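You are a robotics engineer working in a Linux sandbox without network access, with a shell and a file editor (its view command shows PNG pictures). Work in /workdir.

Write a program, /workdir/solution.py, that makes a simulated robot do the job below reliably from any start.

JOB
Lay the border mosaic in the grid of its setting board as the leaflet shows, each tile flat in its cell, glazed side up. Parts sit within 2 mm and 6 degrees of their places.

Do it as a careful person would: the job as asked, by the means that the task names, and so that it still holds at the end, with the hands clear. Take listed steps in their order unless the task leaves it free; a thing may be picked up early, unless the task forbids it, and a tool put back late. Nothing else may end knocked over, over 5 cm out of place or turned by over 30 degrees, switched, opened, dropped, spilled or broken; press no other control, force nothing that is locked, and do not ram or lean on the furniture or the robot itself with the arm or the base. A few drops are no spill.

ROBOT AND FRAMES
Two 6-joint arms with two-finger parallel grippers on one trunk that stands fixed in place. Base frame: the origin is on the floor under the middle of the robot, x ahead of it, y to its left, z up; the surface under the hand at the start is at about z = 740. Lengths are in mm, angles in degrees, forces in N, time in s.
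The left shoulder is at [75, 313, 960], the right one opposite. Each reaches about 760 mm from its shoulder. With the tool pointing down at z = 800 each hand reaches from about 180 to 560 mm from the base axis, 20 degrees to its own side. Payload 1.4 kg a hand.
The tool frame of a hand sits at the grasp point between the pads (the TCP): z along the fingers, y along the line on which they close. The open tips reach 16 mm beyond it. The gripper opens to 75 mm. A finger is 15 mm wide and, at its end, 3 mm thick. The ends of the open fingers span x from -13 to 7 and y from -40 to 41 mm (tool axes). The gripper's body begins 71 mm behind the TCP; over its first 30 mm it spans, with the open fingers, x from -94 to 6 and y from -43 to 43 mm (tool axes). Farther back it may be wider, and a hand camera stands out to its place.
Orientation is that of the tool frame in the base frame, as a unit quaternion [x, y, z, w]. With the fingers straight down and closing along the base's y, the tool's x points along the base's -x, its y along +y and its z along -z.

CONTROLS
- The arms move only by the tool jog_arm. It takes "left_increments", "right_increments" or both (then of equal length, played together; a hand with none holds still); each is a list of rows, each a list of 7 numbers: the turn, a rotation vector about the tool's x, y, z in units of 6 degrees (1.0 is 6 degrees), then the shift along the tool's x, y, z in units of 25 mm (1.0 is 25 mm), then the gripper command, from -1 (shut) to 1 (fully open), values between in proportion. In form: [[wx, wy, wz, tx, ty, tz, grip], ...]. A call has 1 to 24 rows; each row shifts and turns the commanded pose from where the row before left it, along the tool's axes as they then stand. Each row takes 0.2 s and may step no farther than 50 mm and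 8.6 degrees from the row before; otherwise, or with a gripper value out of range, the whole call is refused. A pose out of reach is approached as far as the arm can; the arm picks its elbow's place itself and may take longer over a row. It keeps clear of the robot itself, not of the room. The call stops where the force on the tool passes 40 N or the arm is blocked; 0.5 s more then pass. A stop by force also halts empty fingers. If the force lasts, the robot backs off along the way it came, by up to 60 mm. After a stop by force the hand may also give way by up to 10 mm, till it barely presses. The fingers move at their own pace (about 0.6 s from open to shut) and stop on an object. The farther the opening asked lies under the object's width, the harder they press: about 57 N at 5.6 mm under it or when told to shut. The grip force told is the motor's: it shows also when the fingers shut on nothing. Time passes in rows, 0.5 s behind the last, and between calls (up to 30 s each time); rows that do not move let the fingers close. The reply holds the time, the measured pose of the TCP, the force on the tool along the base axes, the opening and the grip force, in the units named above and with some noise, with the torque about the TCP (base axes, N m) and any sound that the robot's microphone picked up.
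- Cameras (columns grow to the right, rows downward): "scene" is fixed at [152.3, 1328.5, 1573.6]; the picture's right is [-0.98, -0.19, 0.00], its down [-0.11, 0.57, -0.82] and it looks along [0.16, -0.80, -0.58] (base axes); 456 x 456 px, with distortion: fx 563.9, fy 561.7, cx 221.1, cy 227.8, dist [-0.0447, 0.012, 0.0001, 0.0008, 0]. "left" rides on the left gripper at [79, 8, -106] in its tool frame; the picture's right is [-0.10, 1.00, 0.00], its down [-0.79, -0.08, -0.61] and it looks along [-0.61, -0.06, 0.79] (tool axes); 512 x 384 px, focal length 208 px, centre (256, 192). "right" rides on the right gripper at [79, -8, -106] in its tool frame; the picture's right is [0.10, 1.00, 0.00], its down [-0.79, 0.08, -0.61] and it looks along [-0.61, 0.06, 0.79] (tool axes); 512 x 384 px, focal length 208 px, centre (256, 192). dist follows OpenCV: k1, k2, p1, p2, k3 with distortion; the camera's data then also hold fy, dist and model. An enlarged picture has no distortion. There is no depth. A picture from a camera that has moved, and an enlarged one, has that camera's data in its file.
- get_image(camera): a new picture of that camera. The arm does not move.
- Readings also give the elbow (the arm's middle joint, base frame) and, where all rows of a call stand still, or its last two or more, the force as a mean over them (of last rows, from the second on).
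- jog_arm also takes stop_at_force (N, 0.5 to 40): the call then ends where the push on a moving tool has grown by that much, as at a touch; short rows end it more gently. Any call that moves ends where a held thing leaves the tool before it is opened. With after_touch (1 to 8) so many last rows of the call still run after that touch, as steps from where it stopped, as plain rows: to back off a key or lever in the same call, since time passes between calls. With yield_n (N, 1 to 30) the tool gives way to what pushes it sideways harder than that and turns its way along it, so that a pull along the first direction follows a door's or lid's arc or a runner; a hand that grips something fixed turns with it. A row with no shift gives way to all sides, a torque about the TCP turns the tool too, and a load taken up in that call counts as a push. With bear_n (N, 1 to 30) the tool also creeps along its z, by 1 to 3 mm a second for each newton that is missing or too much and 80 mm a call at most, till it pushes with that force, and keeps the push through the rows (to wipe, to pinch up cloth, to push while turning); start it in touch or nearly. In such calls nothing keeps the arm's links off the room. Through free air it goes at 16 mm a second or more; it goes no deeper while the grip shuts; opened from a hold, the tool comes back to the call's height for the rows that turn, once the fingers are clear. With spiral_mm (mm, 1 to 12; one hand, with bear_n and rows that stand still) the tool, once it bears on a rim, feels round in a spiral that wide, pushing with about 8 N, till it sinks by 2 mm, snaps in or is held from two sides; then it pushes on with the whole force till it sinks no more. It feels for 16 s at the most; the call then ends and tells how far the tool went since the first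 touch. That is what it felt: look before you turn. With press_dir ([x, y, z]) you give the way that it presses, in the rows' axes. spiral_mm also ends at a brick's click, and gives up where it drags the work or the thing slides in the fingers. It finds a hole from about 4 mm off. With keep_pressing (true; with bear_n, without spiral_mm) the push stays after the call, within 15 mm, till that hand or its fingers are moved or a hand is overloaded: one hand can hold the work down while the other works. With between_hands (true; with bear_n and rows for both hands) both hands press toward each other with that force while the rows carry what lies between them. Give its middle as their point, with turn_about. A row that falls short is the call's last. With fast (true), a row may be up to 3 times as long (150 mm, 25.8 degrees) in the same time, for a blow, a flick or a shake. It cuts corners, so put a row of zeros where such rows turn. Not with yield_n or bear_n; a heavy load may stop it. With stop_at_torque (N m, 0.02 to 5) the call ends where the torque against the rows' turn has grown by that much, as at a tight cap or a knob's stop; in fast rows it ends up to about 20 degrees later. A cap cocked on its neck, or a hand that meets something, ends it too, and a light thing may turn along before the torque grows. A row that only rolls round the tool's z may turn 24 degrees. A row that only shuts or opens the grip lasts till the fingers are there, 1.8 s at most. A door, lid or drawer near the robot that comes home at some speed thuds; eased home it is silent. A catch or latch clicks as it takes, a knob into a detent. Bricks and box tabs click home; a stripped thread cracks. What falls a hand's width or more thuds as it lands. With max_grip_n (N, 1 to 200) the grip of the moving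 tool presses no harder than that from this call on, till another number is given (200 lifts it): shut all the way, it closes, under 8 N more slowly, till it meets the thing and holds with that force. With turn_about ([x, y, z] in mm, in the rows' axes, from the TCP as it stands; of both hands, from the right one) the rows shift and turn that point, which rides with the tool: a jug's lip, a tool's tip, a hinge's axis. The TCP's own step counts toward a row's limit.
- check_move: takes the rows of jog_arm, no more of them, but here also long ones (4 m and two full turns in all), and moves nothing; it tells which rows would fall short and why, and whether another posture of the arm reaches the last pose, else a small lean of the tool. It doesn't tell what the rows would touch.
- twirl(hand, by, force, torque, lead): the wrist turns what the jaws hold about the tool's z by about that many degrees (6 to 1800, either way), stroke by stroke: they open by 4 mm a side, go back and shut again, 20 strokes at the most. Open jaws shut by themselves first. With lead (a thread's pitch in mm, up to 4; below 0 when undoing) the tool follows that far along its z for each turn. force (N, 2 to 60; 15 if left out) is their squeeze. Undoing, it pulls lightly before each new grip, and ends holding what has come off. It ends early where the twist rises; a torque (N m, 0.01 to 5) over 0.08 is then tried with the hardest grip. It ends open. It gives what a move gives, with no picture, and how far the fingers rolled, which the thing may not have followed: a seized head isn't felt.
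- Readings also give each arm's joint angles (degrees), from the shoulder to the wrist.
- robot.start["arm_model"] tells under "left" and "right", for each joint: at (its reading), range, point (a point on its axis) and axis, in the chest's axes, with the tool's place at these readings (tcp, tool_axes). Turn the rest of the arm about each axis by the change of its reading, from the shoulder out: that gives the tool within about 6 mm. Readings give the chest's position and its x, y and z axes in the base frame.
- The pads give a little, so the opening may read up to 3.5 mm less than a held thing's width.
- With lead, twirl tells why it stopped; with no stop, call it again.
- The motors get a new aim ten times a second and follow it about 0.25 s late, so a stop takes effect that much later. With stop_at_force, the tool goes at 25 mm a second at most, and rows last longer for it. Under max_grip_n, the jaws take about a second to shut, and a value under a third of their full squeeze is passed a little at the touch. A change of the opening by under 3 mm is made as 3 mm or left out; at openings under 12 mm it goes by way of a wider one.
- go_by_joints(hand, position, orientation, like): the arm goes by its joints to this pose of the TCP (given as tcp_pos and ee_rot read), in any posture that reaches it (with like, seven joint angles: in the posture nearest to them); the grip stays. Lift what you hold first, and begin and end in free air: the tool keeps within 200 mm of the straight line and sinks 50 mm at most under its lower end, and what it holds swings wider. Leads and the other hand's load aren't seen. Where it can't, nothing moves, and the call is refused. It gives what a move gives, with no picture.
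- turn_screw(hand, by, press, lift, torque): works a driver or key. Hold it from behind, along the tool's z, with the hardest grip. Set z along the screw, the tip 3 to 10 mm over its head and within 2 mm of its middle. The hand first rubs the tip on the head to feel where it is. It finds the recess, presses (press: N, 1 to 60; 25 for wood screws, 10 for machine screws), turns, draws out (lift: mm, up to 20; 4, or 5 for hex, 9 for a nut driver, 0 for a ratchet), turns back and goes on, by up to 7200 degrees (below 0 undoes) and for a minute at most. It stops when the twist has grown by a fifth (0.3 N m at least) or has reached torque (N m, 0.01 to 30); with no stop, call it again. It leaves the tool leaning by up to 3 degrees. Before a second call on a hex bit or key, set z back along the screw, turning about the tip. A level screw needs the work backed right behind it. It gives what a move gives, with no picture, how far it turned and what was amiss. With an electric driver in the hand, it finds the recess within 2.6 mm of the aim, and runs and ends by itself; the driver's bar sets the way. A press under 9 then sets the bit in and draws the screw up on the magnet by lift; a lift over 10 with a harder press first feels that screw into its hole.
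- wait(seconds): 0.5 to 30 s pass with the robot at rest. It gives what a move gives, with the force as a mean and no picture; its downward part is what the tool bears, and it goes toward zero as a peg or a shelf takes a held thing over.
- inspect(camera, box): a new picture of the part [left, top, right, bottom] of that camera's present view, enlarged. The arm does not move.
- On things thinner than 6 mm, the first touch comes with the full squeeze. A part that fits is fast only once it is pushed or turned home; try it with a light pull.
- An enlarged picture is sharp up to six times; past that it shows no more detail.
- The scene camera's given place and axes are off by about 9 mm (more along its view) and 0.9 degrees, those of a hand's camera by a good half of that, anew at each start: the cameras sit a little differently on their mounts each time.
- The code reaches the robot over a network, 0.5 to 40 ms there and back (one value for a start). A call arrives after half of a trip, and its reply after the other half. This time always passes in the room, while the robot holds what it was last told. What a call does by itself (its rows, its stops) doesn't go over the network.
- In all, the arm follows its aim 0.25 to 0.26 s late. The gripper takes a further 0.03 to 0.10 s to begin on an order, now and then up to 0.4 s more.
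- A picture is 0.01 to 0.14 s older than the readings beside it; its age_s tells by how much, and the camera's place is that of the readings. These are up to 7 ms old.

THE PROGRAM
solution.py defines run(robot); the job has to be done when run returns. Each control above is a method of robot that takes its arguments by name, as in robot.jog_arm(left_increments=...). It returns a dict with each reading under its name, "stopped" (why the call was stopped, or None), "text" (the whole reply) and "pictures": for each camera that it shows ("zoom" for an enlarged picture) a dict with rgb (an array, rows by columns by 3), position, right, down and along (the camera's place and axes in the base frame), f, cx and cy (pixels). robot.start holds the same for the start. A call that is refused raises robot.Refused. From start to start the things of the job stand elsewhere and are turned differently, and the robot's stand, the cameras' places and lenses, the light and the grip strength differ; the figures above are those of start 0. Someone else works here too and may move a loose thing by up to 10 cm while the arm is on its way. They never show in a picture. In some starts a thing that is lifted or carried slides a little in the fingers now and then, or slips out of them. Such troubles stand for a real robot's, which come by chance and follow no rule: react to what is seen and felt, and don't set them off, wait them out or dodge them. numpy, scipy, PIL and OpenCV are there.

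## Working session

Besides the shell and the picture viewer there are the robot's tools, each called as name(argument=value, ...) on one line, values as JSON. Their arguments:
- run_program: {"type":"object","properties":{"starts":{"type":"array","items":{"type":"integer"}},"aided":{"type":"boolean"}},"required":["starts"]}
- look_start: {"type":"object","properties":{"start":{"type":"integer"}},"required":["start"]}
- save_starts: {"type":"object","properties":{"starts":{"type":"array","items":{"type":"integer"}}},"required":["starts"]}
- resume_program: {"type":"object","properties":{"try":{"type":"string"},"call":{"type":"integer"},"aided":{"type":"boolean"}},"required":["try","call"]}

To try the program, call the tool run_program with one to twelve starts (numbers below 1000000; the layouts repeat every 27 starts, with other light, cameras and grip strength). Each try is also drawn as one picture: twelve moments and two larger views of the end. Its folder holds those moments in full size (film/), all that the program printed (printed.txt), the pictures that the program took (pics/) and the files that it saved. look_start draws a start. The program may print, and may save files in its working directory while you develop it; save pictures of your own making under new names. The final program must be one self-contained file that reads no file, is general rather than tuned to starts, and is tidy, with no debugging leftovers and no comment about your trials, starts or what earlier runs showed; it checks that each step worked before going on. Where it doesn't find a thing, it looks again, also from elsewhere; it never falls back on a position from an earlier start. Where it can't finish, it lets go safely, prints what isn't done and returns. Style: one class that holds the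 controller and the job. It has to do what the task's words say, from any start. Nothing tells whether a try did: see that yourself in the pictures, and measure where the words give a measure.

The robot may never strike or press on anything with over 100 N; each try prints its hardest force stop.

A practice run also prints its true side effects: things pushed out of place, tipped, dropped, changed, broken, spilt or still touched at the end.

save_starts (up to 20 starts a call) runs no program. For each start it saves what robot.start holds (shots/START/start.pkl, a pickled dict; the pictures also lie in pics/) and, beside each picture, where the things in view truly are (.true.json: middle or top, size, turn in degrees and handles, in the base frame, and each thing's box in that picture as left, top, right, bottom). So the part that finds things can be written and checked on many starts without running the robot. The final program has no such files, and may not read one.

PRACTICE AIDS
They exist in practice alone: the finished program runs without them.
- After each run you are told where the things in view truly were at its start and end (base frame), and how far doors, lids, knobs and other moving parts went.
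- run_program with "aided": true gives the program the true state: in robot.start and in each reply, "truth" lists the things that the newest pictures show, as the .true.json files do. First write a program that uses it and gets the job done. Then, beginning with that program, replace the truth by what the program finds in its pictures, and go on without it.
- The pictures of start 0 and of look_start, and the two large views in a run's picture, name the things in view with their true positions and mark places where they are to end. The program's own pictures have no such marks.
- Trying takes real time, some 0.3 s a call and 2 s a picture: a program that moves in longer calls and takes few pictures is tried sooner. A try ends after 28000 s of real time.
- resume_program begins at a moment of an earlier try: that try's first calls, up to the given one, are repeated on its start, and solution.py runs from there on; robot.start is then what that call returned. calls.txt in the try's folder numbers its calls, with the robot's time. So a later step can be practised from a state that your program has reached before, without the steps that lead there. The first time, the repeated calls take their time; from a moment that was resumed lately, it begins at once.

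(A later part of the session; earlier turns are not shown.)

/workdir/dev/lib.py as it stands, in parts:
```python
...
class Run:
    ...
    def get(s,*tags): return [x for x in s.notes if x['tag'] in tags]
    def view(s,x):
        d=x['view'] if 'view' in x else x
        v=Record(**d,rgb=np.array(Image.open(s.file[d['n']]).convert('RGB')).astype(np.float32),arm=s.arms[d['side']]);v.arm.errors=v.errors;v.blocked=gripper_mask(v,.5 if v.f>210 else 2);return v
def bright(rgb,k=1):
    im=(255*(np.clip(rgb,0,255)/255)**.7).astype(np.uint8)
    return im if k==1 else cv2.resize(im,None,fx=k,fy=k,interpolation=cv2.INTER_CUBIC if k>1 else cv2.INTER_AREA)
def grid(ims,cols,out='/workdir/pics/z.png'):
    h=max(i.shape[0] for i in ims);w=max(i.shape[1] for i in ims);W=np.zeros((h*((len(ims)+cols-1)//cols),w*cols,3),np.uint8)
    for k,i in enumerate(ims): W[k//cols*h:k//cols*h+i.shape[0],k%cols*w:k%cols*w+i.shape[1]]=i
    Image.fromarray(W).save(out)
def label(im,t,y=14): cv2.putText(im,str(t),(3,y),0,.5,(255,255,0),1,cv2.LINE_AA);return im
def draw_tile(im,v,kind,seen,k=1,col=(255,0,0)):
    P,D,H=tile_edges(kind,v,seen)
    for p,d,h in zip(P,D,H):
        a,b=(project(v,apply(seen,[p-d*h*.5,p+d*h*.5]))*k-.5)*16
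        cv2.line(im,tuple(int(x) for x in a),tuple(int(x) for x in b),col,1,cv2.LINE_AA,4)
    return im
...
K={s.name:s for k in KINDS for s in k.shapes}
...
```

```bash
cd /workdir; grep -v "line up\|ribs \|rub to\|load\|check_move\|touch\|hypo\|match\|locate\|-- adv\|gripped" runs/024_start12/log.txt | cut -c1-170 | head -230
```

```text
  53   63.3 calibrated [ 0.04  0.73  0.14 -3.27  1.02 -0.93 -3.15  1.1  -6.9  -0.37  0.1   0.26 -0.14 -0.91] [-0.19  0.55  0.35 -3.56  1.05 -0.78  0.53 -9.23 -1.45 -0.04 
  83  103.5 survey [2, 4, 4, 2, 4, 4]
  86  109.6 TILE lozenge [ 703.5  -117.    738.16  164.92] None
  86  109.6 DRAG right 35.00 [-106.07 -106.07    0.  ]
 104  129.2 TROUBLE Trouble the lozenge isn't where it was
 105  130.6   ! jog_arm None s far as the arm can: row 1 (row 1: the arm is stretched; short by 10.0 mm and 0.0 degrees) | right joints allow a turn about the tool's z of
 108  136.6 SEARCH lozenge [ 715.5  -115.5   738.16] lozenge [ 703.5  -114.    738.16  169.77] 0.86
 112  140.2 FOUND lozenge [ 688.45 -128.47  738.05] 80.73 5.25 0.89
 115  143.4 SEARCH lozenge [790.5  -40.5  738.16] lozenge [ 706.5  -114.    738.16  169.77] 0.88
 119  147.5 FOUND lozenge [ 687.22 -128.97  738.66] 172.08 3.79 0.99
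 122  153.1 SEARCH lozenge [ 640.5  -190.5   738.16] lozenge [ 700.5  -114.    738.16  164.92] 0.84
 127  159.4 FOUND lozenge [ 703.51 -121.24  739.04] 97.15 3.34 0.88
 130  164.8 SEARCH lozenge [ 790.5  -190.5   738.16] lozenge [ 702.   -114.    738.16  169.77] 0.82
 135  171.3 FOUND lozenge [ 703.44 -121.64  741.09] 167.11 4.53 0.90
 139  181.3 SEARCH lozenge [640.5  -40.5  738.16] lozenge [ 703.16 -113.11  738.16  174.62] 0.77
 139  181.3 TROUBLE Trouble a lozenge has gone missing
 142  187.2 TILE lozenge [743.47 467.87 738.16 101.86] None
 142  187.2 DRAG left 45.00 [-144.89   38.82    0.  ]
 162  222.5 TROUBLE Trouble the lozenge isn't where it was
 166  226.0 SEARCH lozenge [601.58 508.19 738.16] lozenge on its side [ 732.08  469.19  738.16 -138.5 ] 0.54
 169  230.7 FOUND lozenge [749.58 468.57 738.67] 102.18 1.16 0.87
 172  236.1 SEARCH lozenge [676.58 583.19 738.16] lozenge on its side [ 748.58  478.19  738.16 -138.5 ] 0.39
 176  241.6 FOUND lozenge [751.64 472.37 740.26] 102.31 1.18 0.86
 179  246.8 SEARCH lozenge [526.58 433.19 738.16] lozenge on its side [514.58 433.19 738.16 139.9 ] 0.59
 182  250.0 FOUND lozenge upside down [499.61 444.8  737.48] 85.03 3.88 0.37
 185  254.5 SEARCH lozenge [676.58 433.19 738.16] lozenge upside down [757.6  376.24 747.75  19.4 ] 0.46
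 189  260.0 FOUND lozenge upside down [737.92 374.74 753.65] 9.62 3.90 0.34
 192  265.1 SEARCH lozenge [526.58 583.19 738.16] lozenge on its side [501.08 454.19 738.16 -33.58] 0.38
 196  270.0 FOUND lozenge upside down [496.64 446.25 737.12] 87.71 1.39 0.37
 196  270.0 TROUBLE Trouble a lozenge has gone missing
 227  307.5 TROUBLE Trouble the lozenge isn't where it was
 230  309.5 SEARCH lozenge [ 698.89 -116.43  738.16] lozenge [ 704.89 -111.93  738.16  169.77] 0.87
 233  313.9 FOUND lozenge [ 693.96 -128.73  736.59] 62.91 4.23 1.03
 236  317.0 SEARCH lozenge [773.89 -41.43 738.16] lozenge [ 707.89 -114.93  738.16  169.77] 0.80
 239  319.9 FOUND lozenge [ 691.71 -124.85  736.76] 169.25 3.17 1.06
 239  319.9    truth ('lozenge tile', [686.0, -117.0, 745.0], -9.0, 0, [740.0, 751.0])
 239  319.9 TILE lozenge [ 689.33 -127.7   738.16  169.25] None
 239  319.9 DRAG right 35.00 [-144.89  -38.82    0.  ]
 255  353.1 SEARCH lozenge [ 544.44 -166.52  738.16] lozenge on its side [ 455.94 -118.52  738.16   46.63] 0.74
 259  357.3 FOUND lozenge on its side [ 450.64 -117.11  743.96] -131.34 0.73 1.11
 259  357.3    truth ('narrow bar tile', [445.0, -90.0, 745.0], -40.0, 0, [740.0, 751.0])
 259  357.3 TILE lozenge on its side [ 452.56 -115.83  738.16 -131.34] None
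 259  357.3 FERRY right 0 30.52 11.00 [ 423.67 -143.14  741.98   24.24  -17.4   -69.84]
 275  379.9 SEARCH lozenge [ 453.61 -116.21  738.16] lozenge upside down [ 356.44 -182.69  738.16  130.96] 0.53
 278  384.1 FOUND lozenge upside down [ 353.25 -181.27  735.  ] 62.94 1.45 0.51
 282  390.3 SEARCH lozenge [528.61 -41.21 738.16] lozenge [ 448.73 -109.68  749.16  135.82] 0.42
 286  395.6 FOUND lozenge [ 446.95 -111.41  750.17] 136.32 3.93 0.67
 290  404.6 SEARCH lozenge [ 378.61 -191.21  738.16] lozenge on its side [ 408.61 -164.21  738.16   52.46] 0.66
 293  407.6 FOUND lozenge [ 402.01 -177.47  735.89] 144.64 1.13 0.60
 296  411.1 SEARCH lozenge [ 528.61 -191.21  738.16] lozenge on its side [ 451.46 -109.68  749.16 -173.47] 0.35
 300  419.6 SEARCH lozenge [378.61 -41.21 738.16] lozenge on its side [ 278.42 -169.31  738.16  -86.04] 0.38
 300  419.6 TROUBLE Trouble a lozenge has gone missing
 344  468.3 TILE lozenge [ 712.94 -110.02  738.16  169.77] None
 344  468.3 DRAG right 35.00 [-144.89  -38.82    0.  ]
 363  502.4 TILE lozenge [ 586.2  -143.35  738.16  164.92] None
 363  502.4 FERRY right 20 3.50 36.02 [350.47  -4.78 739.4    0.     0.   134.92]
 385  534.2 TILE lozenge [350.6   -3.63 738.16 130.96] (3.5, 0, 36)
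 423  565.3    RELEASE 2 [ 0.32  0.06  5.37 -0.15  0.14  0.45]
 433  574.2 LAID lozenge [-0.15 -0.05 -0.66  0.04  0.17 -0.15] [-0.72 -0.64 -0.59 -0.68] 0.58
 446  591.1 TILE lozenge [748.64 468.29 738.16 106.71] None
 446  591.1 DRAG left 45.00 [-144.89  -38.82    0.  ]
 463  625.0 TROUBLE Trouble the lozenge isn't where it was
 467  628.4 SEARCH lozenge [606.76 430.97 738.16] lozenge [723.38 476.85 749.16 106.71] 0.51
 470  632.9 FOUND lozenge upside down [735.34 477.91 741.9 ] -178.33 1.49 0.70
 473  637.5 SEARCH lozenge [681.76 505.97 738.16] lozenge upside down [756.9  382.19 745.84  19.4 ] 0.47
 477  643.0 FOUND lozenge [718.35 368.71 754.07] 139.50 6.98 0.46
 480  648.3 SEARCH lozenge [531.76 355.97 738.16] lozenge on its side [473.26 424.97 738.16 151.55] 0.47
 483  651.7 FOUND lozenge upside down [475.38 431.23 742.86] 99.86 16.71 0.37
 486  656.0 SEARCH lozenge [681.76 355.97 738.16] lozenge on its side [710.59 469.42 745.09 157.38] 0.44
 490  662.0 FOUND lozenge upside down [741.06 483.44 738.86] -177.87 0.21 0.81
 493  667.1 SEARCH lozenge [531.76 505.97 738.16] lozenge on its side [459.76 460.97 738.16 -80.21] 0.39
 496  670.6 FOUND lozenge on its side [458.93 455.82 738.99] 115.72 6.01 0.39
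 496  670.6 TROUBLE Trouble a lozenge has gone missing
 500  676.7 DRAG left 45.00 [-106.25  -28.47    0.  ]
 516  709.6 TILE lozenge [676.58 463.61 738.16 121.26] None
 516  709.6 FERRY left 40 3.50 36.02 [460.77 417.87 739.4    0.     0.    91.26]
 534  735.6 TILE lozenge [461.72 410.89 738.16  82.46] (3.5, 20, 36)
 538  738.4 TROUBLE Trouble the lozenge doesn't lie as it should
 541  741.2 SEARCH lozenge [457.22 409.39 738.16] lozenge [460.87 411.03 743.66  82.46] 0.81
 544  743.9 FOUND lozenge [461.82 414.41 743.18] 85.63 23.90 1.44
 544  743.9    truth ('lozenge tile', [448.0, 408.0, 752.0], 85.0, 23, [733.0, 771.0])
 544  743.9 TILE lozenge [460.9  414.17 745.47  81.87] (3.5, 0, 36)
 593  783.8    RELEASE 4 [-0.02  0.61  6.57  0.15  0.15  0.03]
 605  795.3 LAID lozenge [ 0.02  0.51 -0.46  0.    0.51 -0.37] [-0.65 -0.46 -0.26 -0.46] 0.55
 608  801.0 TILE white corner [364.44 400.05 738.16  30.1 ] (3.5, 0, 30)
 684  856.6    RELEASE 6 [-0.03  0.72  5.91 -0.02 -0.1  -0.07]
 694  865.4 LAID white corner [ 0.2  -0.37 -0.72 -0.13  0.08 -0.05] [-0.76 -0.66 -0.71 -0.78] 0.62
 697  870.3 TILE white corner [ 374.08  565.14  738.16 -155.29] (3.5, 0, 30)
 741  903.2    RELEASE 3 [-1.02 -0.6   5.94  0.09 -0.22 -0.18]
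 751  912.7 LAID white corner [-0.49 -0.02 -0.49  0.03  0.09 -0.34] [-0.48 -0.46 -0.51 -0.49] 0.60
 755  920.3 TROUBLE Trouble the white corner isn't where it was
 758  922.6 SEARCH white corner [ 347.93 -179.2   738.16] white corner [ 346.43 -183.7   738.16 -137.23] 0.85
 761  925.1 FOUND white corner [ 346.72 -182.78  737.3 ] -135.78 1.34 1.48
 761  925.1    truth ('corner tile', [338.0, -183.0, 745.0], 44.0, 0, [740.0, 751.0])
 761  925.1 TILE white corner [ 346.37 -182.97  738.16 -135.78] None
 765  925.1 FERRY right 0 3.50 30.50 [ 311.17  -35.7   739.4    -0.     -0.   -165.78]
 781  939.7   ! jog_arm stopped in row 1 (right hand): the force on the tool passed its limit at 42 N (the readings are from after the stop); the commanded pose is now th
 782  941.7 TROUBLE Trouble the right hand was stopped: stopped in row 1 (right hand): the force on the tool passed its limit at 42 N (the readings are from after the sto
 782  941.7 TILE white corner [ 346.91 -182.18  736.93 -135.76] None
 786  941.7 FERRY right 0 3.50 30.50 [ 311.17  -35.7   739.4    -0.     -0.   -165.76]
 806  958.5 SEARCH white corner [ 345.86 -181.36  738.16] white corner [ 341.36 -185.86  738.16 -143.25] 0.94
 809  961.0 FOUND white corner [ 341.12 -185.15  736.7 ] -139.54 1.54 1.44
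 809  961.0    truth ('corner tile', [333.0, -186.0, 745.0], 41.0, 0, [740.0, 751.0])
 809  961.0 DRAG right 0.00 [20.   34.64  0.  ]
 820  981.8 SEARCH white corner [ 360.55 -150.83  738.16] white corner [ 360.55 -149.33  738.16 -143.25] 0.96
 823  984.3 FOUND white corner [ 361.16 -149.04  736.93] -142.64 1.02 1.47
 823  984.3    truth ('corner tile', [353.0, -151.0, 745.0], 37.0, 0, [740.0, 751.0])
 823  984.3 TILE white corner [ 360.68 -149.35  738.16 -142.64] None
 827  984.3 FERRY right 0 3.50 30.50 [ 311.17  -35.7   739.4    -0.     -0.   -142.64]
 845 1000.8 SEARCH white corner [ 360.74 -148.83  738.16] white corner [ 362.24 -150.33  738.16 -143.25] 0.95
 848 1003.2 FOUND white corner [ 361.12 -149.3   736.61] -142.72 1.50 1.45
 848 1003.2    truth ('corner tile', [353.0, -151.0, 745.0], 37.0, 0, [740.0, 751.0])
 848 1003.2 TILE white corner [ 360.52 -149.69  738.16 -142.72] None
 852 1003.2 FERRY right 0 3.50 30.50 [ 311.17  -35.7   739.4    -0.     -0.   -142.72]
 864 1014.8   ! jog_arm stopped in row 1 (right hand): the force on the tool passed its limit at 42 N (the readings are from after the stop); the commanded pose is now th
 865 1016.8 TROUBLE Trouble the right hand was stopped: stopped in row 1 (right hand): the force on the tool passed its limit at 42 N (the readings are from after the sto
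 865 1016.8 DRAG right 0.00 [-38.64  10.35   0.  ]
 876 1037.2 SEARCH white corner [ 322.37 -138.41  738.16] white corner [ 320.87 -136.91  738.16 -137.23] 0.98
 879 1039.7 FOUND white corner [ 322.02 -135.75  736.41] -139.60 0.83 1.45
 879 1039.7    truth ('corner tile', [314.0, -138.0, 745.0], 40.0, 0, [740.0, 751.0])
 879 1039.7 TILE white corner [ 321.38 -136.23  738.16 -139.6 ] (3.5, 0, 30)
 926 1083.5    RELEASE 3 [-0.1   0.35  6.19 -0.    0.14 -0.07]
 937 1093.9 LAID white corner [ 0.07  0.15 -0.53  0.08  0.42 -0.78] [-0.51 -0.39 -0.64 -0.6 ] 0.59
 941 1101.7 TILE white corner [ 472.08 -327.94  738.16 -119.17] None
 943 1101.7 FERRY right 0 3.50 30.50 [ 311.17  -35.7   739.4    -0.     -0.   -119.17]
 964 1131.0 TILE white corner [ 310.85  -35.81  738.16 -119.17] (3.5, 0, 30)
1002 1158.6    RELEASE 3 [ 0.2  -0.66  6.33 -0.32  0.02 -0.11]
1013 1168.9 LAID white corner [ 0.3  -0.3  -0.81 -0.11  0.01 -0.12] [-0.84 -0.78 -0.78 -0.84] 0.61
1017 1175.8 TILE yellow corner [357.74 -67.99 738.16  72.25] (3.5, 10, 30)
1045 1201.0    RELEASE 1 [ 0.11  0.15  5.53 -0.41  0.27  0.07]
1056 1211.5 LAID yellow corner [ 2.93 -0.34  1.81 -0.14 -7.17  0.2 ] [ 1.92  3.39  3.3  -0.89] 0.60
1057 1213.6    SEAT [-0.52 -1.48  0.  ] [-2.94  0.34  0.  ]
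1071 1231.4 LAID yellow corner [-0.93  0.45 -0.81 -0.17  0.48  0.14] [-0.76 -0.86 -0.95 -0.67] 0.59
1074 1235.8 TILE yellow corner [ 482.4   358.33  738.16 -131.21] (3.5, 10, 30)
1113 1267.0    RELEASE 2 [-0.13  0.12  5.09  0.04  0.44 -0.04]
1123 1276.3 LAID yellow corner [ 2.72 -0.81  1.93  0.21 -8.11  0.04] [ 1.93  3.59  3.69 -1.05] 0.53
1124 1278.6    SEAT [-1.02 -0.88  0.  ] [ 2.74 -0.81  0.  ]
1139 1297.7 LAID yellow corner [-0.65  0.28 -1.   -0.05  0.41 -0.  ] [-0.99 -1.07 -1.1  -0.86] 0.63
1142 1302.7 TILE yellow corner [582.54 468.76 738.16  54.19] (6.5, 20, 30)
1182 1336.3    RELEASE 2 [-0.38 -0.42  5.26 -0.71  2.19  0.34]
1192 1345.2 LAID yellow corner [-0.35  0.27 -0.96  0.18  0.26 -0.24] [-1.02 -1.07 -0.98 -0.83] 0.57
1196 1353.8 TILE yellow corner [714.37 386.41 738.16   6.02] None
1196 1353.8 DRAG left 35.00 [-129.9   75.     0. ]
1211 1384.2 TILE yellow corner [571.97 467.87 738.16  12.04] None
1211 1384.2 FERRY left 20 3.50 30.50 [451.23 397.64 739.4    0.     0.    12.04]
1233 1408.9 TILE yellow corner [451.05 396.17 738.16  12.04] (6.5, 0, 30)
1259 1430.1    RELEASE 1 [-0.49 -0.24  6.49 -0.2   0.28 -0.19]
1269 1439.6 LAID yellow corner [-2.58 -0.58  1.62 -5.11  7.47 -0.22] [ 3.14  1.62 -1.1   3.25] 0.57
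1270 1441.9    SEAT [ 2.01 -1.54  0.  ] [-2.6 -0.6  0. ]
1284 1459.7 LAID yellow corner [-0.34  0.26 -0.87  0.07  0.27  0.14] [-0.89 -0.95 -0.91 -0.75] 0.59
1287 1465.3 TILE wide bar [363.53 184.71 738.16   4.39] (3.5, 0, 64)
1347 1508.3    RELEASE 6 [-0.23  0.41  5.81  0.23 -0.67  0.29]
1357 1517.5 LAID wide bar [-0.9   0.43  2.33  0.34  2.82  0.48] [2.72 1.54 1.93 3.11] 0.50
1358 1519.9    SEAT [ 1.32 13.99  0.  ] [ 1.09 -0.45  0.  ]
1372 1536.6 LAID wide bar [ 0.31 -0.15 -0.98 -0.16 -0.03 -0.1 ] [-0.89 -0.88 -1.06 -1.07] 0.57
1375 1541.7 TILE wide bar [473.37 446.46 738.16  26.33] (3.5, 0, 64)
1407 1566.6    RELEASE 2 [-0.38  0.51  5.93 -0.03  0.03 -0.13]
1418 1576.9 LAID wide bar [ 0.05  0.11 -0.84 -0.18  0.07 -0.2 ] [-0.72 -0.75 -0.95 -0.92] 0.57
1422 1585.8 TILE narrow bar [ 366.11 -211.96  738.16    0.  ] None
1427 1585.8 FERRY right 0 3.50 64.00 [311.17 -35.7  739.4    0.     0.     0.  ]
1448 1616.7 TILE narrow bar [310.44 -34.19 738.16   0.  ] (3.5, 0, 64)
1488 1646.2    RELEASE 3 [ 0.55 -0.6   5.26  0.31 -0.22 -0.2 ]
1499 1656.7 LAID narrow bar [-0.17  0.26 -0.71  0.01 -0.27 -0.5 ] [-0.75 -0.68 -0.66 -0.73] 0.52
1503 1665.5 TILE narrow bar [ 501.05 -218.43  738.16   40.93] None
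1504 1665.5 FERRY right 0 3.50 64.00 [311.17 -35.7  739.4    0.     0.    10.93]
1527 1698.4 TILE narrow bar [308.68 -35.36 738.16   9.1 ] (3.5, 0, 64)
1558 1726.3    RELEASE 2 [-0.22  0.1   7.44 -0.09 -0.14  0.2 ]
1568 1735.6 LAID narrow bar [  2.72  -0.09   2.69   0.11 -11.7    0.12] [1.01 4.25 4.36 1.12] 0.51
1569 1738.0    SEAT [-1.15 -2.04  0.  ] [-2.77  0.09  0.  ]
1584 1757.4 LAID narrow bar [-1.03 -0.22 -0.94 -0.38  4.7   0.08] [-0.08 -1.39 -1.8  -0.49] 0.56
1587 1763.4 TILE narrow bar [563.4  559.49 738.16 168.26] None
1587 1763.4 FERRY left 30 3.50 64.00 [428.94 497.15 739.4    0.     0.   168.26]
1605 1786.1 TILE narrow bar [427.52 496.94 738.16 168.26] (3.5, 0, 64)
1674 1837.8    RELEASE 6 [-0.17 -0.43  5.59 -0.04  0.17  0.16]
1685 1849.5 LAID narrow bar [  2.69  -0.28   1.49   0.25 -16.9    0.44] [-0.94  3.71  3.92 -0.73] 0.47
1686 1853.7    SEAT [-2.24 -6.79  0.  ] [ 2.95 -0.31  0.  ]
1699 1868.7 LAID narrow bar [ 0.17  0.46  2.39 -0.4  -8.45  0.21] [1.45 3.8  3.33 0.99] 0.50
1700 1872.9    SEAT [-0.02 -4.88  0.  ] [0.19 0.46 0.  ]
1718 1896.2 LAID narrow bar [ 0.11 -0.99 -1.53 -0.03 -4.6   0.16] [-2.15 -0.86 -0.91 -2.19] 0.53
1765 1949.5 TILE narrow bar [459.42 -86.3  738.16 140.97] None
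1765 1949.5 TROUBLE Trouble a narrow bar is out of reach
1768 1953.2 TILE narrow bar [459.45 -87.06 738.16 140.97] None
1768 1953.2 TROUBLE Trouble a narrow bar is out of reach
1771 1956.7 TROUBLE Trouble a narrow bar is out of reach
1774 1960.2 TILE narrow bar [459.31 -86.98 738.16 136.43] None
1774 1960.2 TROUBLE Trouble a narrow bar is out of reach
1777 1963.9 TILE narrow bar [459.3  -87.15 738.16 140.97] None
1777 1963.9 TROUBLE Trouble a narrow bar is out of reach
1780 1967.5 DRAG right 0.00 [-38.64  10.35   0.  ]
1794 1994.5 TILE narrow bar [415.54 -77.33 738.16 140.97] (3.5, 10, 64)
1870 2051.2    RELEASE 8 [ 0.15  0.11  6.97  0.18 -0.18 -0.34]
1880 2062.6 LAID narrow bar [  2.72   0.56   0.16   1.63 -14.7   -0.19] [-2.78  1.28  3.11 -0.95] 0.50
1881 2065.5    SEAT [-1.77 -0.39  0.  ] [2.81 0.58 0.  ]
1895 2082.6 LAID narrow bar [-0.74 -0.36 -1.35  0.17  0.34  0.05] [-1.4  -1.49 -1.3  -1.2 ] 0.50
1899 2092.8 TILE pencil [590.35  89.53 738.16 106.12] None
1899 2092.8 FERRY left 30 3.50 12.00 [357.47 125.41 739.4    0.     0.    76.12]
1924 2125.6 TILE pencil [356.57 112.78 738.16  75.8 ] (6.5, 0, 12)
2060 2223.3    RELEASE 5 [-0.11 -0.14  5.98 -0.03  0.15  0.01]
2071 2233.1 LAID pencil [-3.6   0.36  1.39  0.67  1.75  0.29] [ 3.42 -0.79 -0.65  3.56] 0.62
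2072 2236.2    SEAT [3.13 0.11 0.  ] [ 3.6  -0.39  0.  ]
2086 2254.3 LAID pencil [ 0.6   0.07 -1.21  0.51 -0.26 -0.01] [-1.58 -0.96 -0.85 -1.47] 0.63
2090 2264.2 TILE pencil [ 429.39 -149.3   738.16   51.98] None
2091 2264.2 FERRY right 0 3.50 12.00 [311.17 -35.7  739.4    0.     0.    81.98]
2114 2298.6 TILE pencil [312.95 -31.05 738.16  82.3 ] (6.5, 0, 12)
2223 2381.9    RELEASE 1 [ 0.19 -0.29  4.42 -0.18 -0.03 -0.15]
2234 2392.9 LAID pencil [-3.77 -0.09  1.52  0.45  1.79  0.  ] [ 3.63 -0.69 -0.59  3.72] 0.58
2235 2396.1    SEAT [ 1.47 -0.    0.  ] [3.77 0.09 0.  ]
2249 2414.9 LAID pencil [ 0.56 -0.21 -0.6   0.18  0.03 -0.1 ] [-0.59 -0.66 -0.62 -0.55] 0.60
2252 2423.2 TILE pencil [622.6  330.73 738.16  84.46] None
2252 2423.2 DRAG left 20.00 [-106.07  106.07    0.  ]
2266 2450.3 TROUBLE Trouble the pencil isn't where it was
2269 2455.5 SEARCH pencil [516.53 439.8  738.16] pencil [621.53 343.8  738.16  86.63] 0.85
2273 2460.8 FOUND pencil [631.97 342.56 737.29] 85.75 2.53 1.34
2273 2460.8    truth ('pencil tile', [498.0, 220.0, 769.0], 90.0, 0, [762.0, 776.0])
2273 2460.8 TILE pencil [631.17 342.55 738.16  85.75] None
2273 2460.8 DRAG left 20.00 [-129.9   75.     0. ]
2287 2494.6 SEARCH pencil [501.27 417.55 738.16] pencil [445.77 398.05 738.16 114.78] 0.91
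2290 2499.1 FOUND pencil [445.47 397.2  737.11] 115.85 0.35 1.46
2290 2499.1    truth ('wide bar tile', [458.0, 277.0, 767.0], -90.0, 0, [762.0, 773.0])
2290 2499.1 TILE pencil [445.06 397.16 738.16 115.85] (6.5, 0, 12)
2316 2524.8    RELEASE 1 [-0.19  0.17  7.59  0.39  0.35  0.12]
2326 2534.9 LAID pencil [ 0.22 -0.59 -0.9  -0.13  0.13 -0.15] [-0.72 -1.04 -1.07 -0.75] 0.59
2330 2542.8 TILE pencil [686.51 126.   738.16 119.12] None
2330 2542.8 DRAG left 35.00 [-75.  129.9   0. ]
2345 2574.9 TILE pencil [590.26 264.19 738.16 121.28] (6.5, 10, 12)
2402 2621.7    RELEASE 1 [ 0.52 -0.22  6.18  0.13  0.15  0.09]
2414 2634.3 LAID pencil [ 1.87 -0.27  2.01  0.98  1.81  0.11] [ 4.08 -0.27 -0.06  4.29] 0.60
2415 2638.1    SEAT [-4.87 -0.08  0.  ] [ 1.87 -0.28  0.  ]
2429 2655.7 LAID pencil [-10.78  -8.88   2.94   0.79  -0.97 -10.87] [1.77 3.92 4.1  1.96] 0.49
2430 2675.7    SEAT [38.85 -0.29  0.  ] [-12.04 -21.09   0.  ]
```

View /workdir/runs/024_start12/film.png

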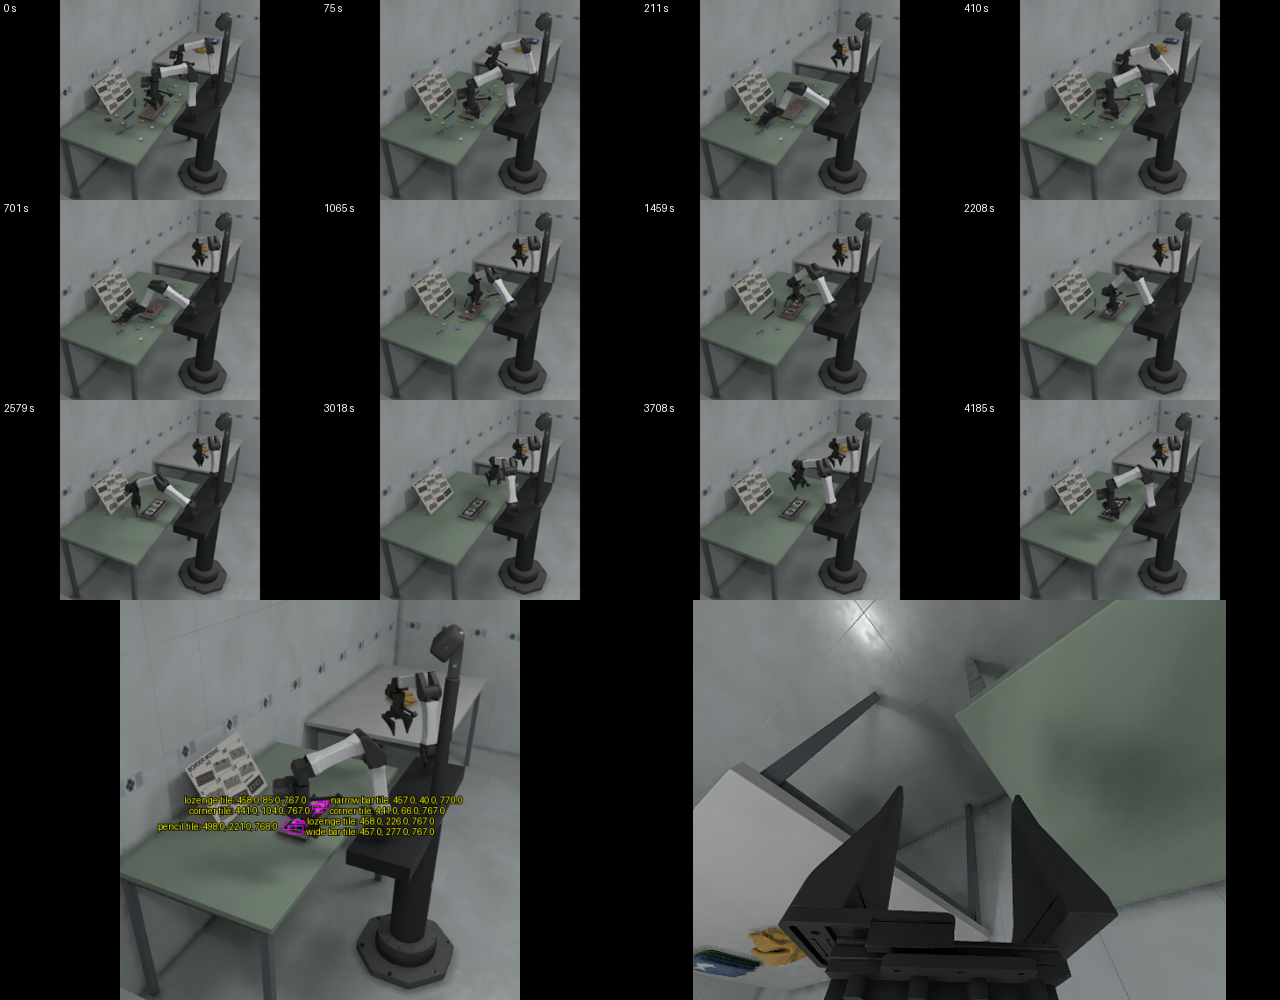

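```bash
cd /workdir && grep -v "line up\|ribs \|load\|check_move\|hypo\|match\|locate\|-- adv\|gripped" runs/024_start12/log.txt | cut -c1-170 | awk '$1>=2400 && $1<2700' | head -90
```

```text
2402 2621.7    RELEASE 1 [ 0.52 -0.22  6.18  0.13  0.15  0.09]
2414 2634.3 LAID pencil [ 1.87 -0.27  2.01  0.98  1.81  0.11] [ 4.08 -0.27 -0.06  4.29] 0.60
2415 2638.1    SEAT [-4.87 -0.08  0.  ] [ 1.87 -0.28  0.  ]
2416 2640.2    touch [511.68  81.88 770.19] [2.8, -2.4, 6.1]
2417 2642.3    touch [511.68  82.02 770.18] [1.7, -2.3, 6.7]
2418 2644.3    rub to [511.65  80.83 770.11] [-3.9, 2.2, 5.4]
2419 2646.0    rub to [511.14  79.98 770.15] [-2.9, 2.5, 4.7]
2420 2647.5    rub to [511.06  79.59 770.13] [-2.3, 4.1, 6.0]
2429 2655.7 LAID pencil [-10.78  -8.88   2.94   0.79  -0.97 -10.87] [1.77 3.92 4.1  1.96] 0.49
2430 2675.7    SEAT [38.85 -0.29  0.  ] [-12.04 -21.09   0.  ]
2431 2677.8    touch [532.38 112.42 775.23] [-0.8, 0.5, 5.1]
2432 2680.0    touch [532.39 112.14 775.13] [0.6, -0.4, 5.8]
2434 2687.1    rub to [522.09 119.57 772.06] [3.1, -1.3, 6.4]
2435 2691.0    rub to [507.04 125.34 765.9 ] [4.8, -2.5, 5.8]
2446 2700.8 LAID pencil [ 2.63 -3.3   5.74  4.41 -0.7  -0.17] [4.44 6.11 7.04 5.36] 0.32
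2446 2700.8 TROUBLE Trouble the pencil isn't at its cell
2449 2720.7 SEARCH pencil [512.95  83.1  738.16] pencil [519.02  65.57 764.16  90.96] 0.35
2452 2726.0 SEARCH pencil [587.95 158.1  738.16] pencil [520.29  68.91 764.16  90.96] 0.50
2455 2731.5 FOUND pencil [521.92 100.1  764.71] 89.97 12.24 0.56
2458 2737.1 SEARCH pencil [437.95   8.1  738.16] pencil [427.99  83.15 773.36  90.96] 0.30
2461 2742.6 SEARCH pencil [587.95   8.1  738.16] pencil on its side [523.07  61.58 762.16  88.68] 0.28
2464 2748.0 SEARCH pencil [437.95 158.1  738.16] pencil [500.58 222.05 770.36  88.8 ] 0.35
2464 2748.0 TROUBLE Trouble a pencil has gone missing
2498 2784.1 TROUBLE Trouble no pencil was found
2502 2790.7 SEARCH pencil [471.99  73.45 738.16] pencil [516.13  66.45 764.16  93.13] 0.44
2505 2795.5 FOUND pencil on its side [524.91  63.   767.32] -89.01 10.92 0.68
2508 2800.5 SEARCH pencil [546.99 148.45 738.16] pencil on its side [507.37 219.93 773.36 -89.65] 0.35
2511 2805.6 SEARCH pencil [396.99  -1.55 738.16] pencil [ 280.41 -164.22  738.16   88.8 ] 0.45
2515 2811.5 FOUND pencil upside down [ 278.31 -172.9   739.25] 90.17 2.78 0.58
2519 2818.8 SEARCH pencil [546.99  -1.55 738.16] pencil on its side [517.66  61.56 764.16  90.84] 0.28
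2522 2824.0 SEARCH pencil [396.99 148.45 738.16] pencil [278.6   65.04 738.16  90.96] 0.44
2526 2829.6 FOUND pencil upside down [273.27  80.19 738.17] 90.07 0.61 0.53
2526 2829.6 TROUBLE Trouble a pencil has gone missing
2529 2835.3 SEARCH pencil [471.42 233.45 738.16] pencil [512.44 102.63 769.14  93.13] 0.43
2532 2840.3 FOUND pencil on its side [523.02  76.63 761.42] 90.31 38.49 0.78
2535 2845.7 SEARCH pencil [546.42 308.45 738.16] pencil [507.98 228.35 773.36  90.96] 0.38
2538 2850.7 FOUND pencil upside down [510.69 217.73 772.64] 90.97 3.40 0.82
2541 2855.6 SEARCH pencil [396.42 158.45 738.16] pencil [279.42  63.95 738.16  90.96] 0.44
2545 2861.2 FOUND pencil upside down [273.27  79.33 739.28] 90.13 0.69 0.51
2549 2868.1 SEARCH pencil [546.42 158.45 738.16] pencil [432.71  93.15 773.36  88.8 ] 0.34
2552 2873.5 SEARCH pencil [396.42 308.45 738.16] pencil [424.44 227.66 771.66  90.96] 0.33
2552 2873.5 TROUBLE Trouble a pencil has gone missing
2602 2925.2 TROUBLE Trouble no pencil was found
2606 2931.6 SEARCH pencil [471.99  73.45 738.16] pencil [516.07  66.46 764.16  93.13] 0.51
2609 2936.0 FOUND pencil on its side [525.5   90.01 766.53] -90.10 10.58 0.57
2612 2941.1 SEARCH pencil [546.99 148.45 738.16] pencil [504.95 218.5  773.36  90.96] 0.37
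2615 2946.2 SEARCH pencil [396.99  -1.55 738.16] pencil [ 280.13 -164.84  738.16   88.8 ] 0.45
2619 2952.1 FOUND pencil upside down [ 278.01 -185.95  739.11] 90.38 3.78 0.62
2623 2959.5 SEARCH pencil [546.99  -1.55 738.16] pencil on its side [517.89  61.12 763.72  90.84] 0.27
2626 2964.8 SEARCH pencil [396.99 148.45 738.16] pencil [279.52  58.06 738.16  90.96] 0.44
2630 2970.6 FOUND pencil upside down [273.03  73.28 738.39] 90.07 1.19 0.53
2630 2970.6 TROUBLE Trouble a pencil has gone missing
2633 2976.5 SEARCH pencil [471.42 233.45 738.16] pencil [512.44 101.16 769.14  93.13] 0.45
2636 2981.7 FOUND pencil on its side [523.01  63.77 762.88] 90.23 38.82 0.87
2639 2987.1 SEARCH pencil [546.42 308.45 738.16] pencil [508.72 228.58 773.36  90.96] 0.38
2642 2992.6 SEARCH pencil [396.42 158.45 738.16] pencil [279.4   70.53 738.16  90.96] 0.44
2646 2998.3 FOUND pencil upside down [272.37  86.51 739.72] 89.97 0.65 0.50
2650 3005.1 SEARCH pencil [546.42 158.45 738.16] pencil [509.32 217.91 773.36  90.96] 0.38
2654 3011.1 SEARCH pencil [396.42 308.45 738.16] pencil [424.43 227.45 771.47  90.96] 0.33
2654 3011.1 TROUBLE Trouble a pencil has gone missing
2691 3051.1 TROUBLE Trouble no pencil was found
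2694 3055.8 SEARCH pencil [471.99  73.45 738.16] pencil [517.41  65.69 764.16  93.13] 0.44
2697 3060.9 FOUND pencil [523.5   63.74 763.84] 90.62 11.93 0.70
```

```bash
cd /workdir && grep -v "line up\|ribs \|rub to\|load\|check_move\|touch\|hypo\|match\|locate\|-- adv\|gripped\|RELEASE" runs/024_start4/log.txt | cut -c1-170 | head -120
```

```text
  60   68.3 calibrated [ -0.92   1.1    0.13   0.12  -0.94  -4.99  -0.19  -1.98 -10.03  -0.45   0.07   0.38  -0.07  -1.13] [ 0.73  1.02 -0.14  1.9  -3.85  2.38 -1.88  1.9
 144  169.6 survey [2, 4, 4, 2, 4, 4]
 148  174.1 TILE lozenge [350.18 447.9  742.33  77.61] (3.5, 0, 36)
 213  223.7 LAID lozenge [-0.25  0.23 -0.75 -0.09  0.41  0.11] [-0.92 -0.8  -0.59 -0.71] 0.56
 217  233.0 TILE lozenge [ 528.53 -119.07  742.33  116.41] None
 287  233.0 FERRY left 40 6.50 36.02 [366.78 301.7  739.04   0.     0.   116.41]
 310  276.5 TILE lozenge [373.04 302.59 742.33 116.41] (3.5, 0, 36)
 341  305.6 LAID lozenge [-0.07  0.19 -0.75  0.27  0.41 -0.75] [-0.91 -0.6  -0.59 -0.9 ] 0.54
 348  314.5 TROUBLE Trouble the white corner isn't where it was
 352  319.4 SEARCH white corner [231.38 452.54 742.33] white corner upside down [211.38 378.81 753.33 -83.04] 0.49
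 356  323.1 FOUND white corner upside down [207.09 376.31 752.09] -86.16 0.84 0.90
 359  326.8 SEARCH white corner [306.38 527.54 742.33] white corner on its side [ 416.51  400.2   751.78 -100.92] 0.49
 362  330.0 FOUND white corner [426.02 385.15 749.51] -108.46 2.11 0.70
 365  333.8 SEARCH white corner [156.38 377.54 742.33] white corner on its side [162.38 388.04 742.33  83.27] 0.59
 368  337.5 SEARCH white corner [306.38 377.54 742.33] white corner upside down [231.43 451.75 753.33 -40.89] 0.49
 372  341.7 FOUND white corner upside down [228.4  453.82 752.79] -40.10 0.58 0.81
 376  345.7 SEARCH white corner [156.38 527.54 742.33] white corner on its side [156.38 439.04 742.33  92.53] 0.41
 380  349.8 FOUND white corner on its side [139.72 469.26 742.25] -178.79 1.53 0.53
 380  349.8 TROUBLE Trouble a white corner has gone missing
 384  354.7 TILE white corner [ 427.7   389.21  742.33 -107.12] (3.5, 0, 30)
 449  404.0 LAID white corner [-0.15 -0.33 -0.79 -0.09  0.54 -0.65] [-0.82 -0.57 -0.89 -0.94] 0.60
 455  409.7 TILE white corner [ 279.46 -154.26  742.33  -95.08] (3.5, 10, 30)
 521  457.8 LAID white corner [-0.24 -0.21 -0.88 -0.14 -0.02 -0.13] [-0.93 -0.86 -0.85 -0.92] 0.62
 525  462.0 TILE white corner [210.46 187.02 742.33 -77.02] None
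 529  462.0 DRAG left 20.00 [ 34.64 -20.     0.  ]
 545  485.5 TILE white corner [243.36 169.97 742.33 -77.02] (3.5, 0, 30)
 599  525.9 LAID white corner [-0.53 -0.01 -0.89 -0.19 -0.16 -0.09] [-0.95 -0.91 -0.81 -0.92] 0.62
 603  534.0 TILE white corner [ 248.97 -341.46  742.33  -83.04] None
 739  534.0 FERRY right -10 6.50 30.50 [ 265.91 -109.91  739.04   -0.     -0.   -173.04]
 760  576.1 TILE white corner [ 264.6  -106.35  742.33 -173.35] (3.5, -10, 30)
 808  614.1 LAID white corner [-0.46 -0.05 -0.78 -0.15  0.86  0.5 ] [-0.83 -0.42 -0.93 -1.01] 0.57
 812  619.0 TILE yellow corner [ 304.63  362.55  742.33 -113.14] (3.5, 10, 30)
 857  656.4 LAID yellow corner [ 0.14  0.18 -1.05  0.16 -0.32  0.48] [-1.1  -1.03 -0.95 -1.13] 0.60
 863  661.4 TILE yellow corner [ 231.31  456.31  742.33 -131.21] (6.5, -10, 30)
 931  713.2 LAID yellow corner [-0.42  0.25 -0.91 -0.04  0.45  0.57] [-0.9  -0.99 -1.01 -0.75] 0.58
 935  718.2 TILE yellow corner [ 214.18  376.65  742.33 -179.37] (6.5, -20, 30)
 965  745.2 LAID yellow corner [ 0.34 -0.64 -0.61 -0.65  3.16 -0.08] [-0.43 -1.08 -1.43  0.43] 0.53
 970  754.0 TILE yellow corner [ 226.72 -242.42  742.33  -28.85] None
 975  754.0 FERRY right -10 6.50 30.50 [ 285.82 -107.98  739.04    0.      0.      1.15]
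 997  785.4 TILE yellow corner [ 283.54 -103.74  742.33    0.  ] (6.5, 0, 30)
1073  842.5 LAID yellow corner [-0.25  0.17 -0.56 -0.06  0.34 -0.22] [-0.54 -0.61 -0.64 -0.44] 0.61
1076  849.3 TILE wide bar [228.99 558.   742.33  79.  ] (3.5, 0, 64)
1086  858.0   ! jog_arm stopped in row 6 (left hand): the held thing left the tool; the commanded pose is now the measured one w a turn about the tool's z of: [130.0, -11
1086  858.0 TROUBLE Trouble a wide bar slipped out of the fingers
1089  861.1 SEARCH wide bar [278.97 516.81 742.33] wide bar [266.97 533.31 742.33  48.28] 0.93
1092  863.8 FOUND wide bar [266.9  533.2  740.18] 49.69 1.30 1.49
1092  863.8    truth ('wide bar tile', [264.0, 535.0, 745.0], -129.0, 0, [740.0, 751.0])
1093  863.8 TILE wide bar [266.2  532.6  742.33  49.69] (3.5, 0, 64)
1122  890.2 LAID wide bar [-0.43 -0.22  1.58 -0.08  3.56  0.18] [2.37 0.88 0.8  2.29] 0.47
1123  892.3    SEAT [ 0.31 11.97  0.  ] [0.5  0.22 0.  ]
1135  905.6 LAID wide bar [ 0.5  -0.34 -0.97 -0.25  0.02  0.06] [-0.82 -0.83 -1.11 -1.1 ] 0.56
1139  913.5 TILE wide bar [ 550.62 -249.85  742.33  127.28] None
1214  913.5 FERRY right -10 6.50 64.00 [ 265.91 -109.91  739.04    0.      0.     97.28]
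1238  950.8 TILE wide bar [ 264.71 -105.22  742.33   96.56] (3.5, 0, 64)
1271  976.8 LAID wide bar [-0.45  0.15 -1.09 -0.02  0.36  0.1 ] [-1.   -1.15 -1.18 -1.02] 0.56
1274  983.1 TILE narrow bar [572.09 388.93 742.33 163.71] (3.5, 0, 16)
1346 1038.7 LAID narrow bar [ 0.71  3.68  0.92  3.46 -0.58 -0.24] [-1.09 -0.93  2.93  2.77] 0.47
1347 1040.7    SEAT [-0.18 -0.7   0.  ] [-0.7  -3.69  0.  ]
1363 1062.2 LAID narrow bar [-0.13  0.29 -1.52  0.13 -0.32  0.05] [-1.64 -1.55 -1.4  -1.49] 0.45
1367 1071.0 TILE narrow bar [ 391.39 -339.07  742.33   22.74] None
1430 1071.0 FERRY right 0 6.50 16.00 [ 265.91 -109.91  739.04    0.      0.     52.74]
1453 1104.4 TILE narrow bar [ 262.56 -105.4   742.33   54.57] (3.5, 10, 64)
1530 1162.8 LAID narrow bar [-0.55 -0.18 -0.9  -0.05  0.06 -0.06] [-0.86 -0.88 -0.93 -0.92] 0.53
1534 1171.1 TILE narrow bar [ 432.44 -227.17  742.33  109.14] None
1655 1171.1 FERRY left 40 6.50 64.00 [ 265.91 -109.91  739.04    0.      0.    109.14]
1677 1207.3 TILE narrow bar [ 266.23 -107.03  742.33  109.14] (3.5, 0, 64)
1713 1236.2 LAID narrow bar [-0.26  0.02 -0.8   0.09  0.09  0.19] [-0.84 -0.86 -0.76 -0.73] 0.52
1717 1244.4 TILE narrow bar [ 599.66 -362.66  742.33   13.64] None
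1809 1244.4 FERRY right 20 6.50 64.00 [ 265.91 -109.91  739.04    0.      0.     73.64]
1835 1281.8 TILE narrow bar [ 261.85 -111.62  742.33   72.76] (3.5, 0, 64)
1878 1314.9 LAID narrow bar [  2.29   0.04   1.22   0.02 -13.55   1.04] [-0.59  3.15  3.04 -0.71] 0.43
1879 1317.5    SEAT [ -1.54 -14.56   0.  ] [2.8 0.  0. ]
1895 1339.0 LAID narrow bar [-0.32 -0.01  0.16  0.58  3.73 -0.31] [ 0.36 -0.68 -0.04  1.  ] 0.51
1900 1345.8 TILE pencil [509.48 213.87 742.33 114.78] (6.5, 0, 12)
1945 1381.4 LAID pencil [-0.08 -0.53 -0.96  0.09  0.19 -0.1 ] [-0.73 -1.2  -1.18 -0.72] 0.58
1953 1388.7 TILE pencil [213.51  73.77 742.33  64.97] (6.5, -10, 12)
2000 1429.9 LAID pencil [-0.04 -0.3  -0.09 -0.18  0.01  0.23] [-0.06 -0.08 -0.11 -0.1 ] 0.58
2004 1438.3 TILE pencil [444.73 228.36 742.33  88.8 ] (6.5, 0, 12)
2050 1477.0 LAID pencil [ 0.07  0.33 -0.89 -0.17 -0.15 -0.18] [-1.06 -0.69 -0.72 -1.09] 0.61
2053 1485.8 TILE pencil [509.37  22.78 742.33  21.66] (6.5, 10, 12)
2115 1540.1 LAID pencil [-2.47 -0.65  1.48 -0.22 -1.66 -0.79] [-0.5   3.51  3.46 -0.54] 0.49
2116 1543.7    SEAT [15.23 -0.38  0.  ] [2.49 1.   0.  ]
2132 1565.5 LAID pencil [-1.32  0.45  1.61  0.55 -2.05  0.19] [-0.91  4.02  4.13 -0.8 ] 0.49
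2133 1569.2    SEAT [12.64  0.19  0.  ] [ 1.33 -0.52  0.  ]
2147 1586.5 LAID pencil [-1.43 -0.3   1.26 -0.12 -1.69  0.11] [-0.77  3.3   3.28 -0.79] 0.52
2148 1590.0    SEAT [0.21 0.11 0.  ] [1.43 0.3  0.  ]
2166 1614.0 LAID pencil [ 0.28 -0.01 -0.26 -0.42  0.05 -0.08] [-0.16 -0.27 -0.36 -0.25] 0.54
```

```bash
cd /workdir && cat > dev/t34.py <<'EOF'
exec(open('/workdir/dev/lib.py').read())
R=Run(sys.argv[1]);ims=[]
for x in R.get('examine'):
    if str(x['n']) in sys.argv[2:]:
        for d in x['views']:
            v=R.view(d);im=bright(v.rgb);draw_tile(im,v,K[x['shape']],inv(v.eye)@x['board']@x['fit']);ims.append(label(im,(x['n'],x['shape'])))
grid(ims,2)
EOF
python3 dev/t34.py 024_start12 2414 2429 2446
```

```text
(no output)
```

View /workdir/pics/z.png

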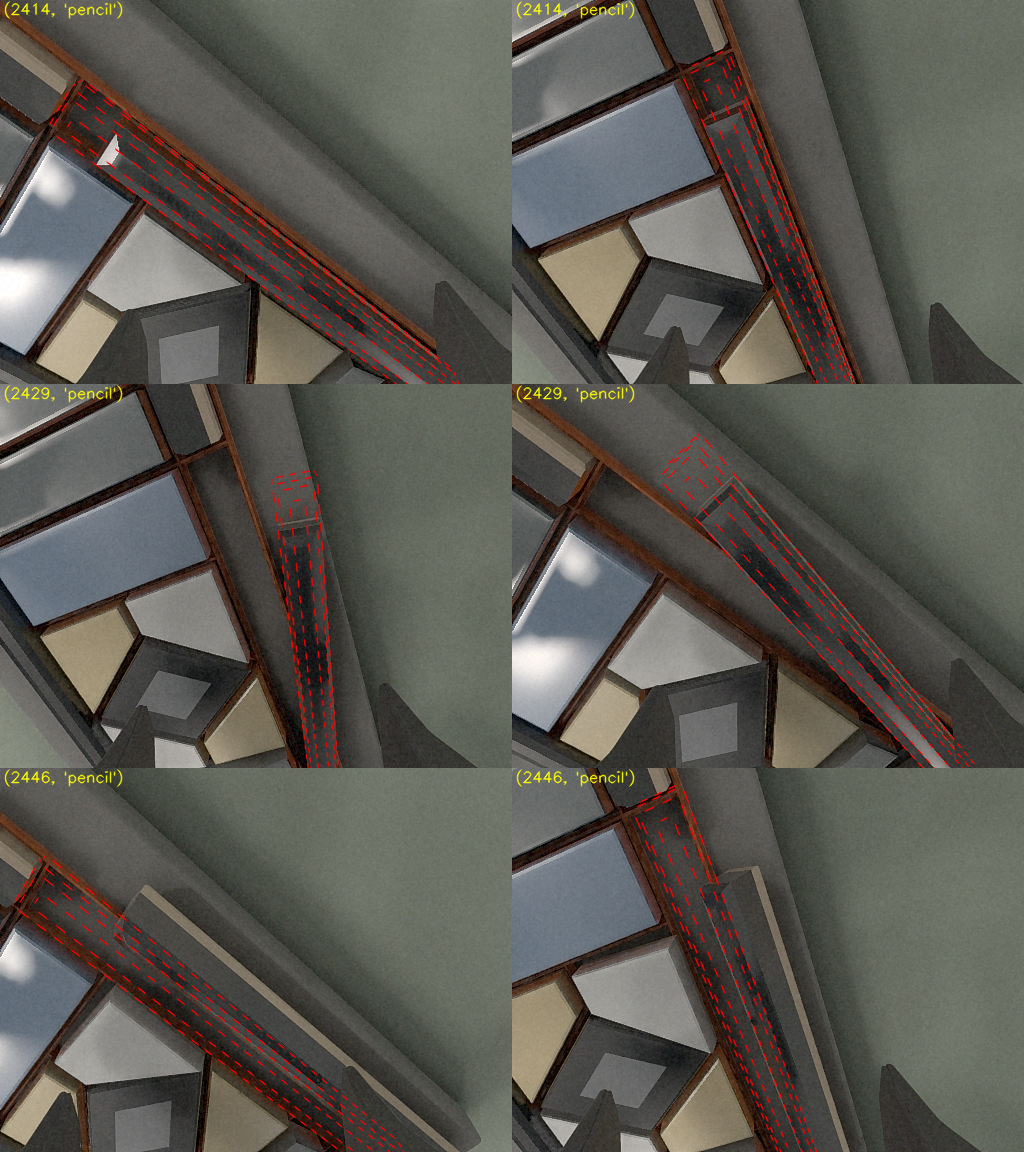

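```bash
cd /workdir && grep -v "line up\|check_move" runs/024_start12/log.txt | cut -c1-170 | awk '$1>=2330 && $1<2404'; cat dev/t17.py | head -30
```

```text
2330 2542.8 TILE pencil [686.51 126.   738.16 119.12] None
2330 2542.8 DRAG left 35.00 [-75.  129.9   0. ]
2333 2549.0    match [0.  1.5] 0.88 0.64
2336 2554.8    touch [692.34 126.4  753.32] [-1.4, 0.2, 5.9]
2337 2556.9    touch [694.28 126.64 752.66] [-1.4, 1.2, 6.0]
2338 2559.0    touch [694.79 126.32 752.67] [-1.6, 0.1, 6.3]
2340 2565.9    rub to [640.41 249.48 749.97] [3.1, -3.1, 6.6]
2341 2567.7    rub to [615.99 259.64 750.1 ] [3.5, -1.9, 6.4]
2342 2568.8 -- advance pencil
2345 2574.9 TILE pencil [590.26 264.19 738.16 121.28] (6.5, 10, 12)
2349 2580.1    match [-3.   7.5] 0.55 0.35
2350 2580.1    locate [ 0.34 -0.23  0.3  -0.04  0.06 -0.14] 0.40
2357 2586.8    gripped 11.10 of 12.00 [ 0.39  0.08 -0.07  0.39  0.25 -0.17]
2360 2591.4    load [ 0.52 -0.11 -0.06] [ 0.13  0.27 -0.1 ] 0.52 
2361 2591.4    ribs 133 0.63 1 [-0.19  0.08 -0.75 -0.05 -0.35  0.4 ]
2369 2598.2    ribs 139 0.64 1 [ 1.15 -0.85 -0.64 -0.06 -0.11  0.07]
2377 2604.1    ribs 139 0.63 1 [ 2.14 -1.34 -0.94 -0.08 -0.08 -0.  ]
2382 2607.5    ribs 145 0.63 1 [ 1.13 -0.81 -0.78 -0.12 -0.13  0.06]
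2383 2607.5    load [-11.32   0.09   0.01] [-0.23 -2.51  0.06] 0.67 SLID
2386 2610.1    load [-0.22 -0.03  0.13] [ 0.   -0.23  0.1 ] 0.46 
2387 2610.1    ribs 131 0.58 9 [ 0.04 -0.01 -0.61 -0.11 -0.39  0.43]
2398 2619.1    ribs 151 0.66 1 [ 1.39 -0.89 -0.83 -0.13 -0.13  0.1 ]
2402 2621.7    ribs 146 0.65 1 [ 2.18 -1.33 -0.8  -0.07 -0.08 -0.02]
2402 2621.7    RELEASE 1 [ 0.52 -0.22  6.18  0.13  0.15  0.09]
exec(open('dev/lib.py').read())
R=Run(sys.argv[1]);ns=[int(a) for a in sys.argv[2:]]
ims=[]
for x in R.get('register','load','locate'):
    if x['n'] in ns:
        v=R.view(x);k=1.25;im=bright(v.rgb,k)
        if x['tag']=='register':
            for p in project(v,apply(x['ribs'],RIB_POINTS[x['visible']]))*k: cv2.circle(im,(int(p[0]),int(p[1])),1,(0,255,255),-1)
        elif x['tag']=='load': draw_tile(im,v,K[x['kind']],inv(true_mount(v.arm))@x['fit'],k)
        else: draw_tile(im,v,K[x['kind']],inv(v.eye)@x['fit'],k)
        ims.append(label(im,f"{x['tag']} {x['n']}"))
grid(ims,2)
```

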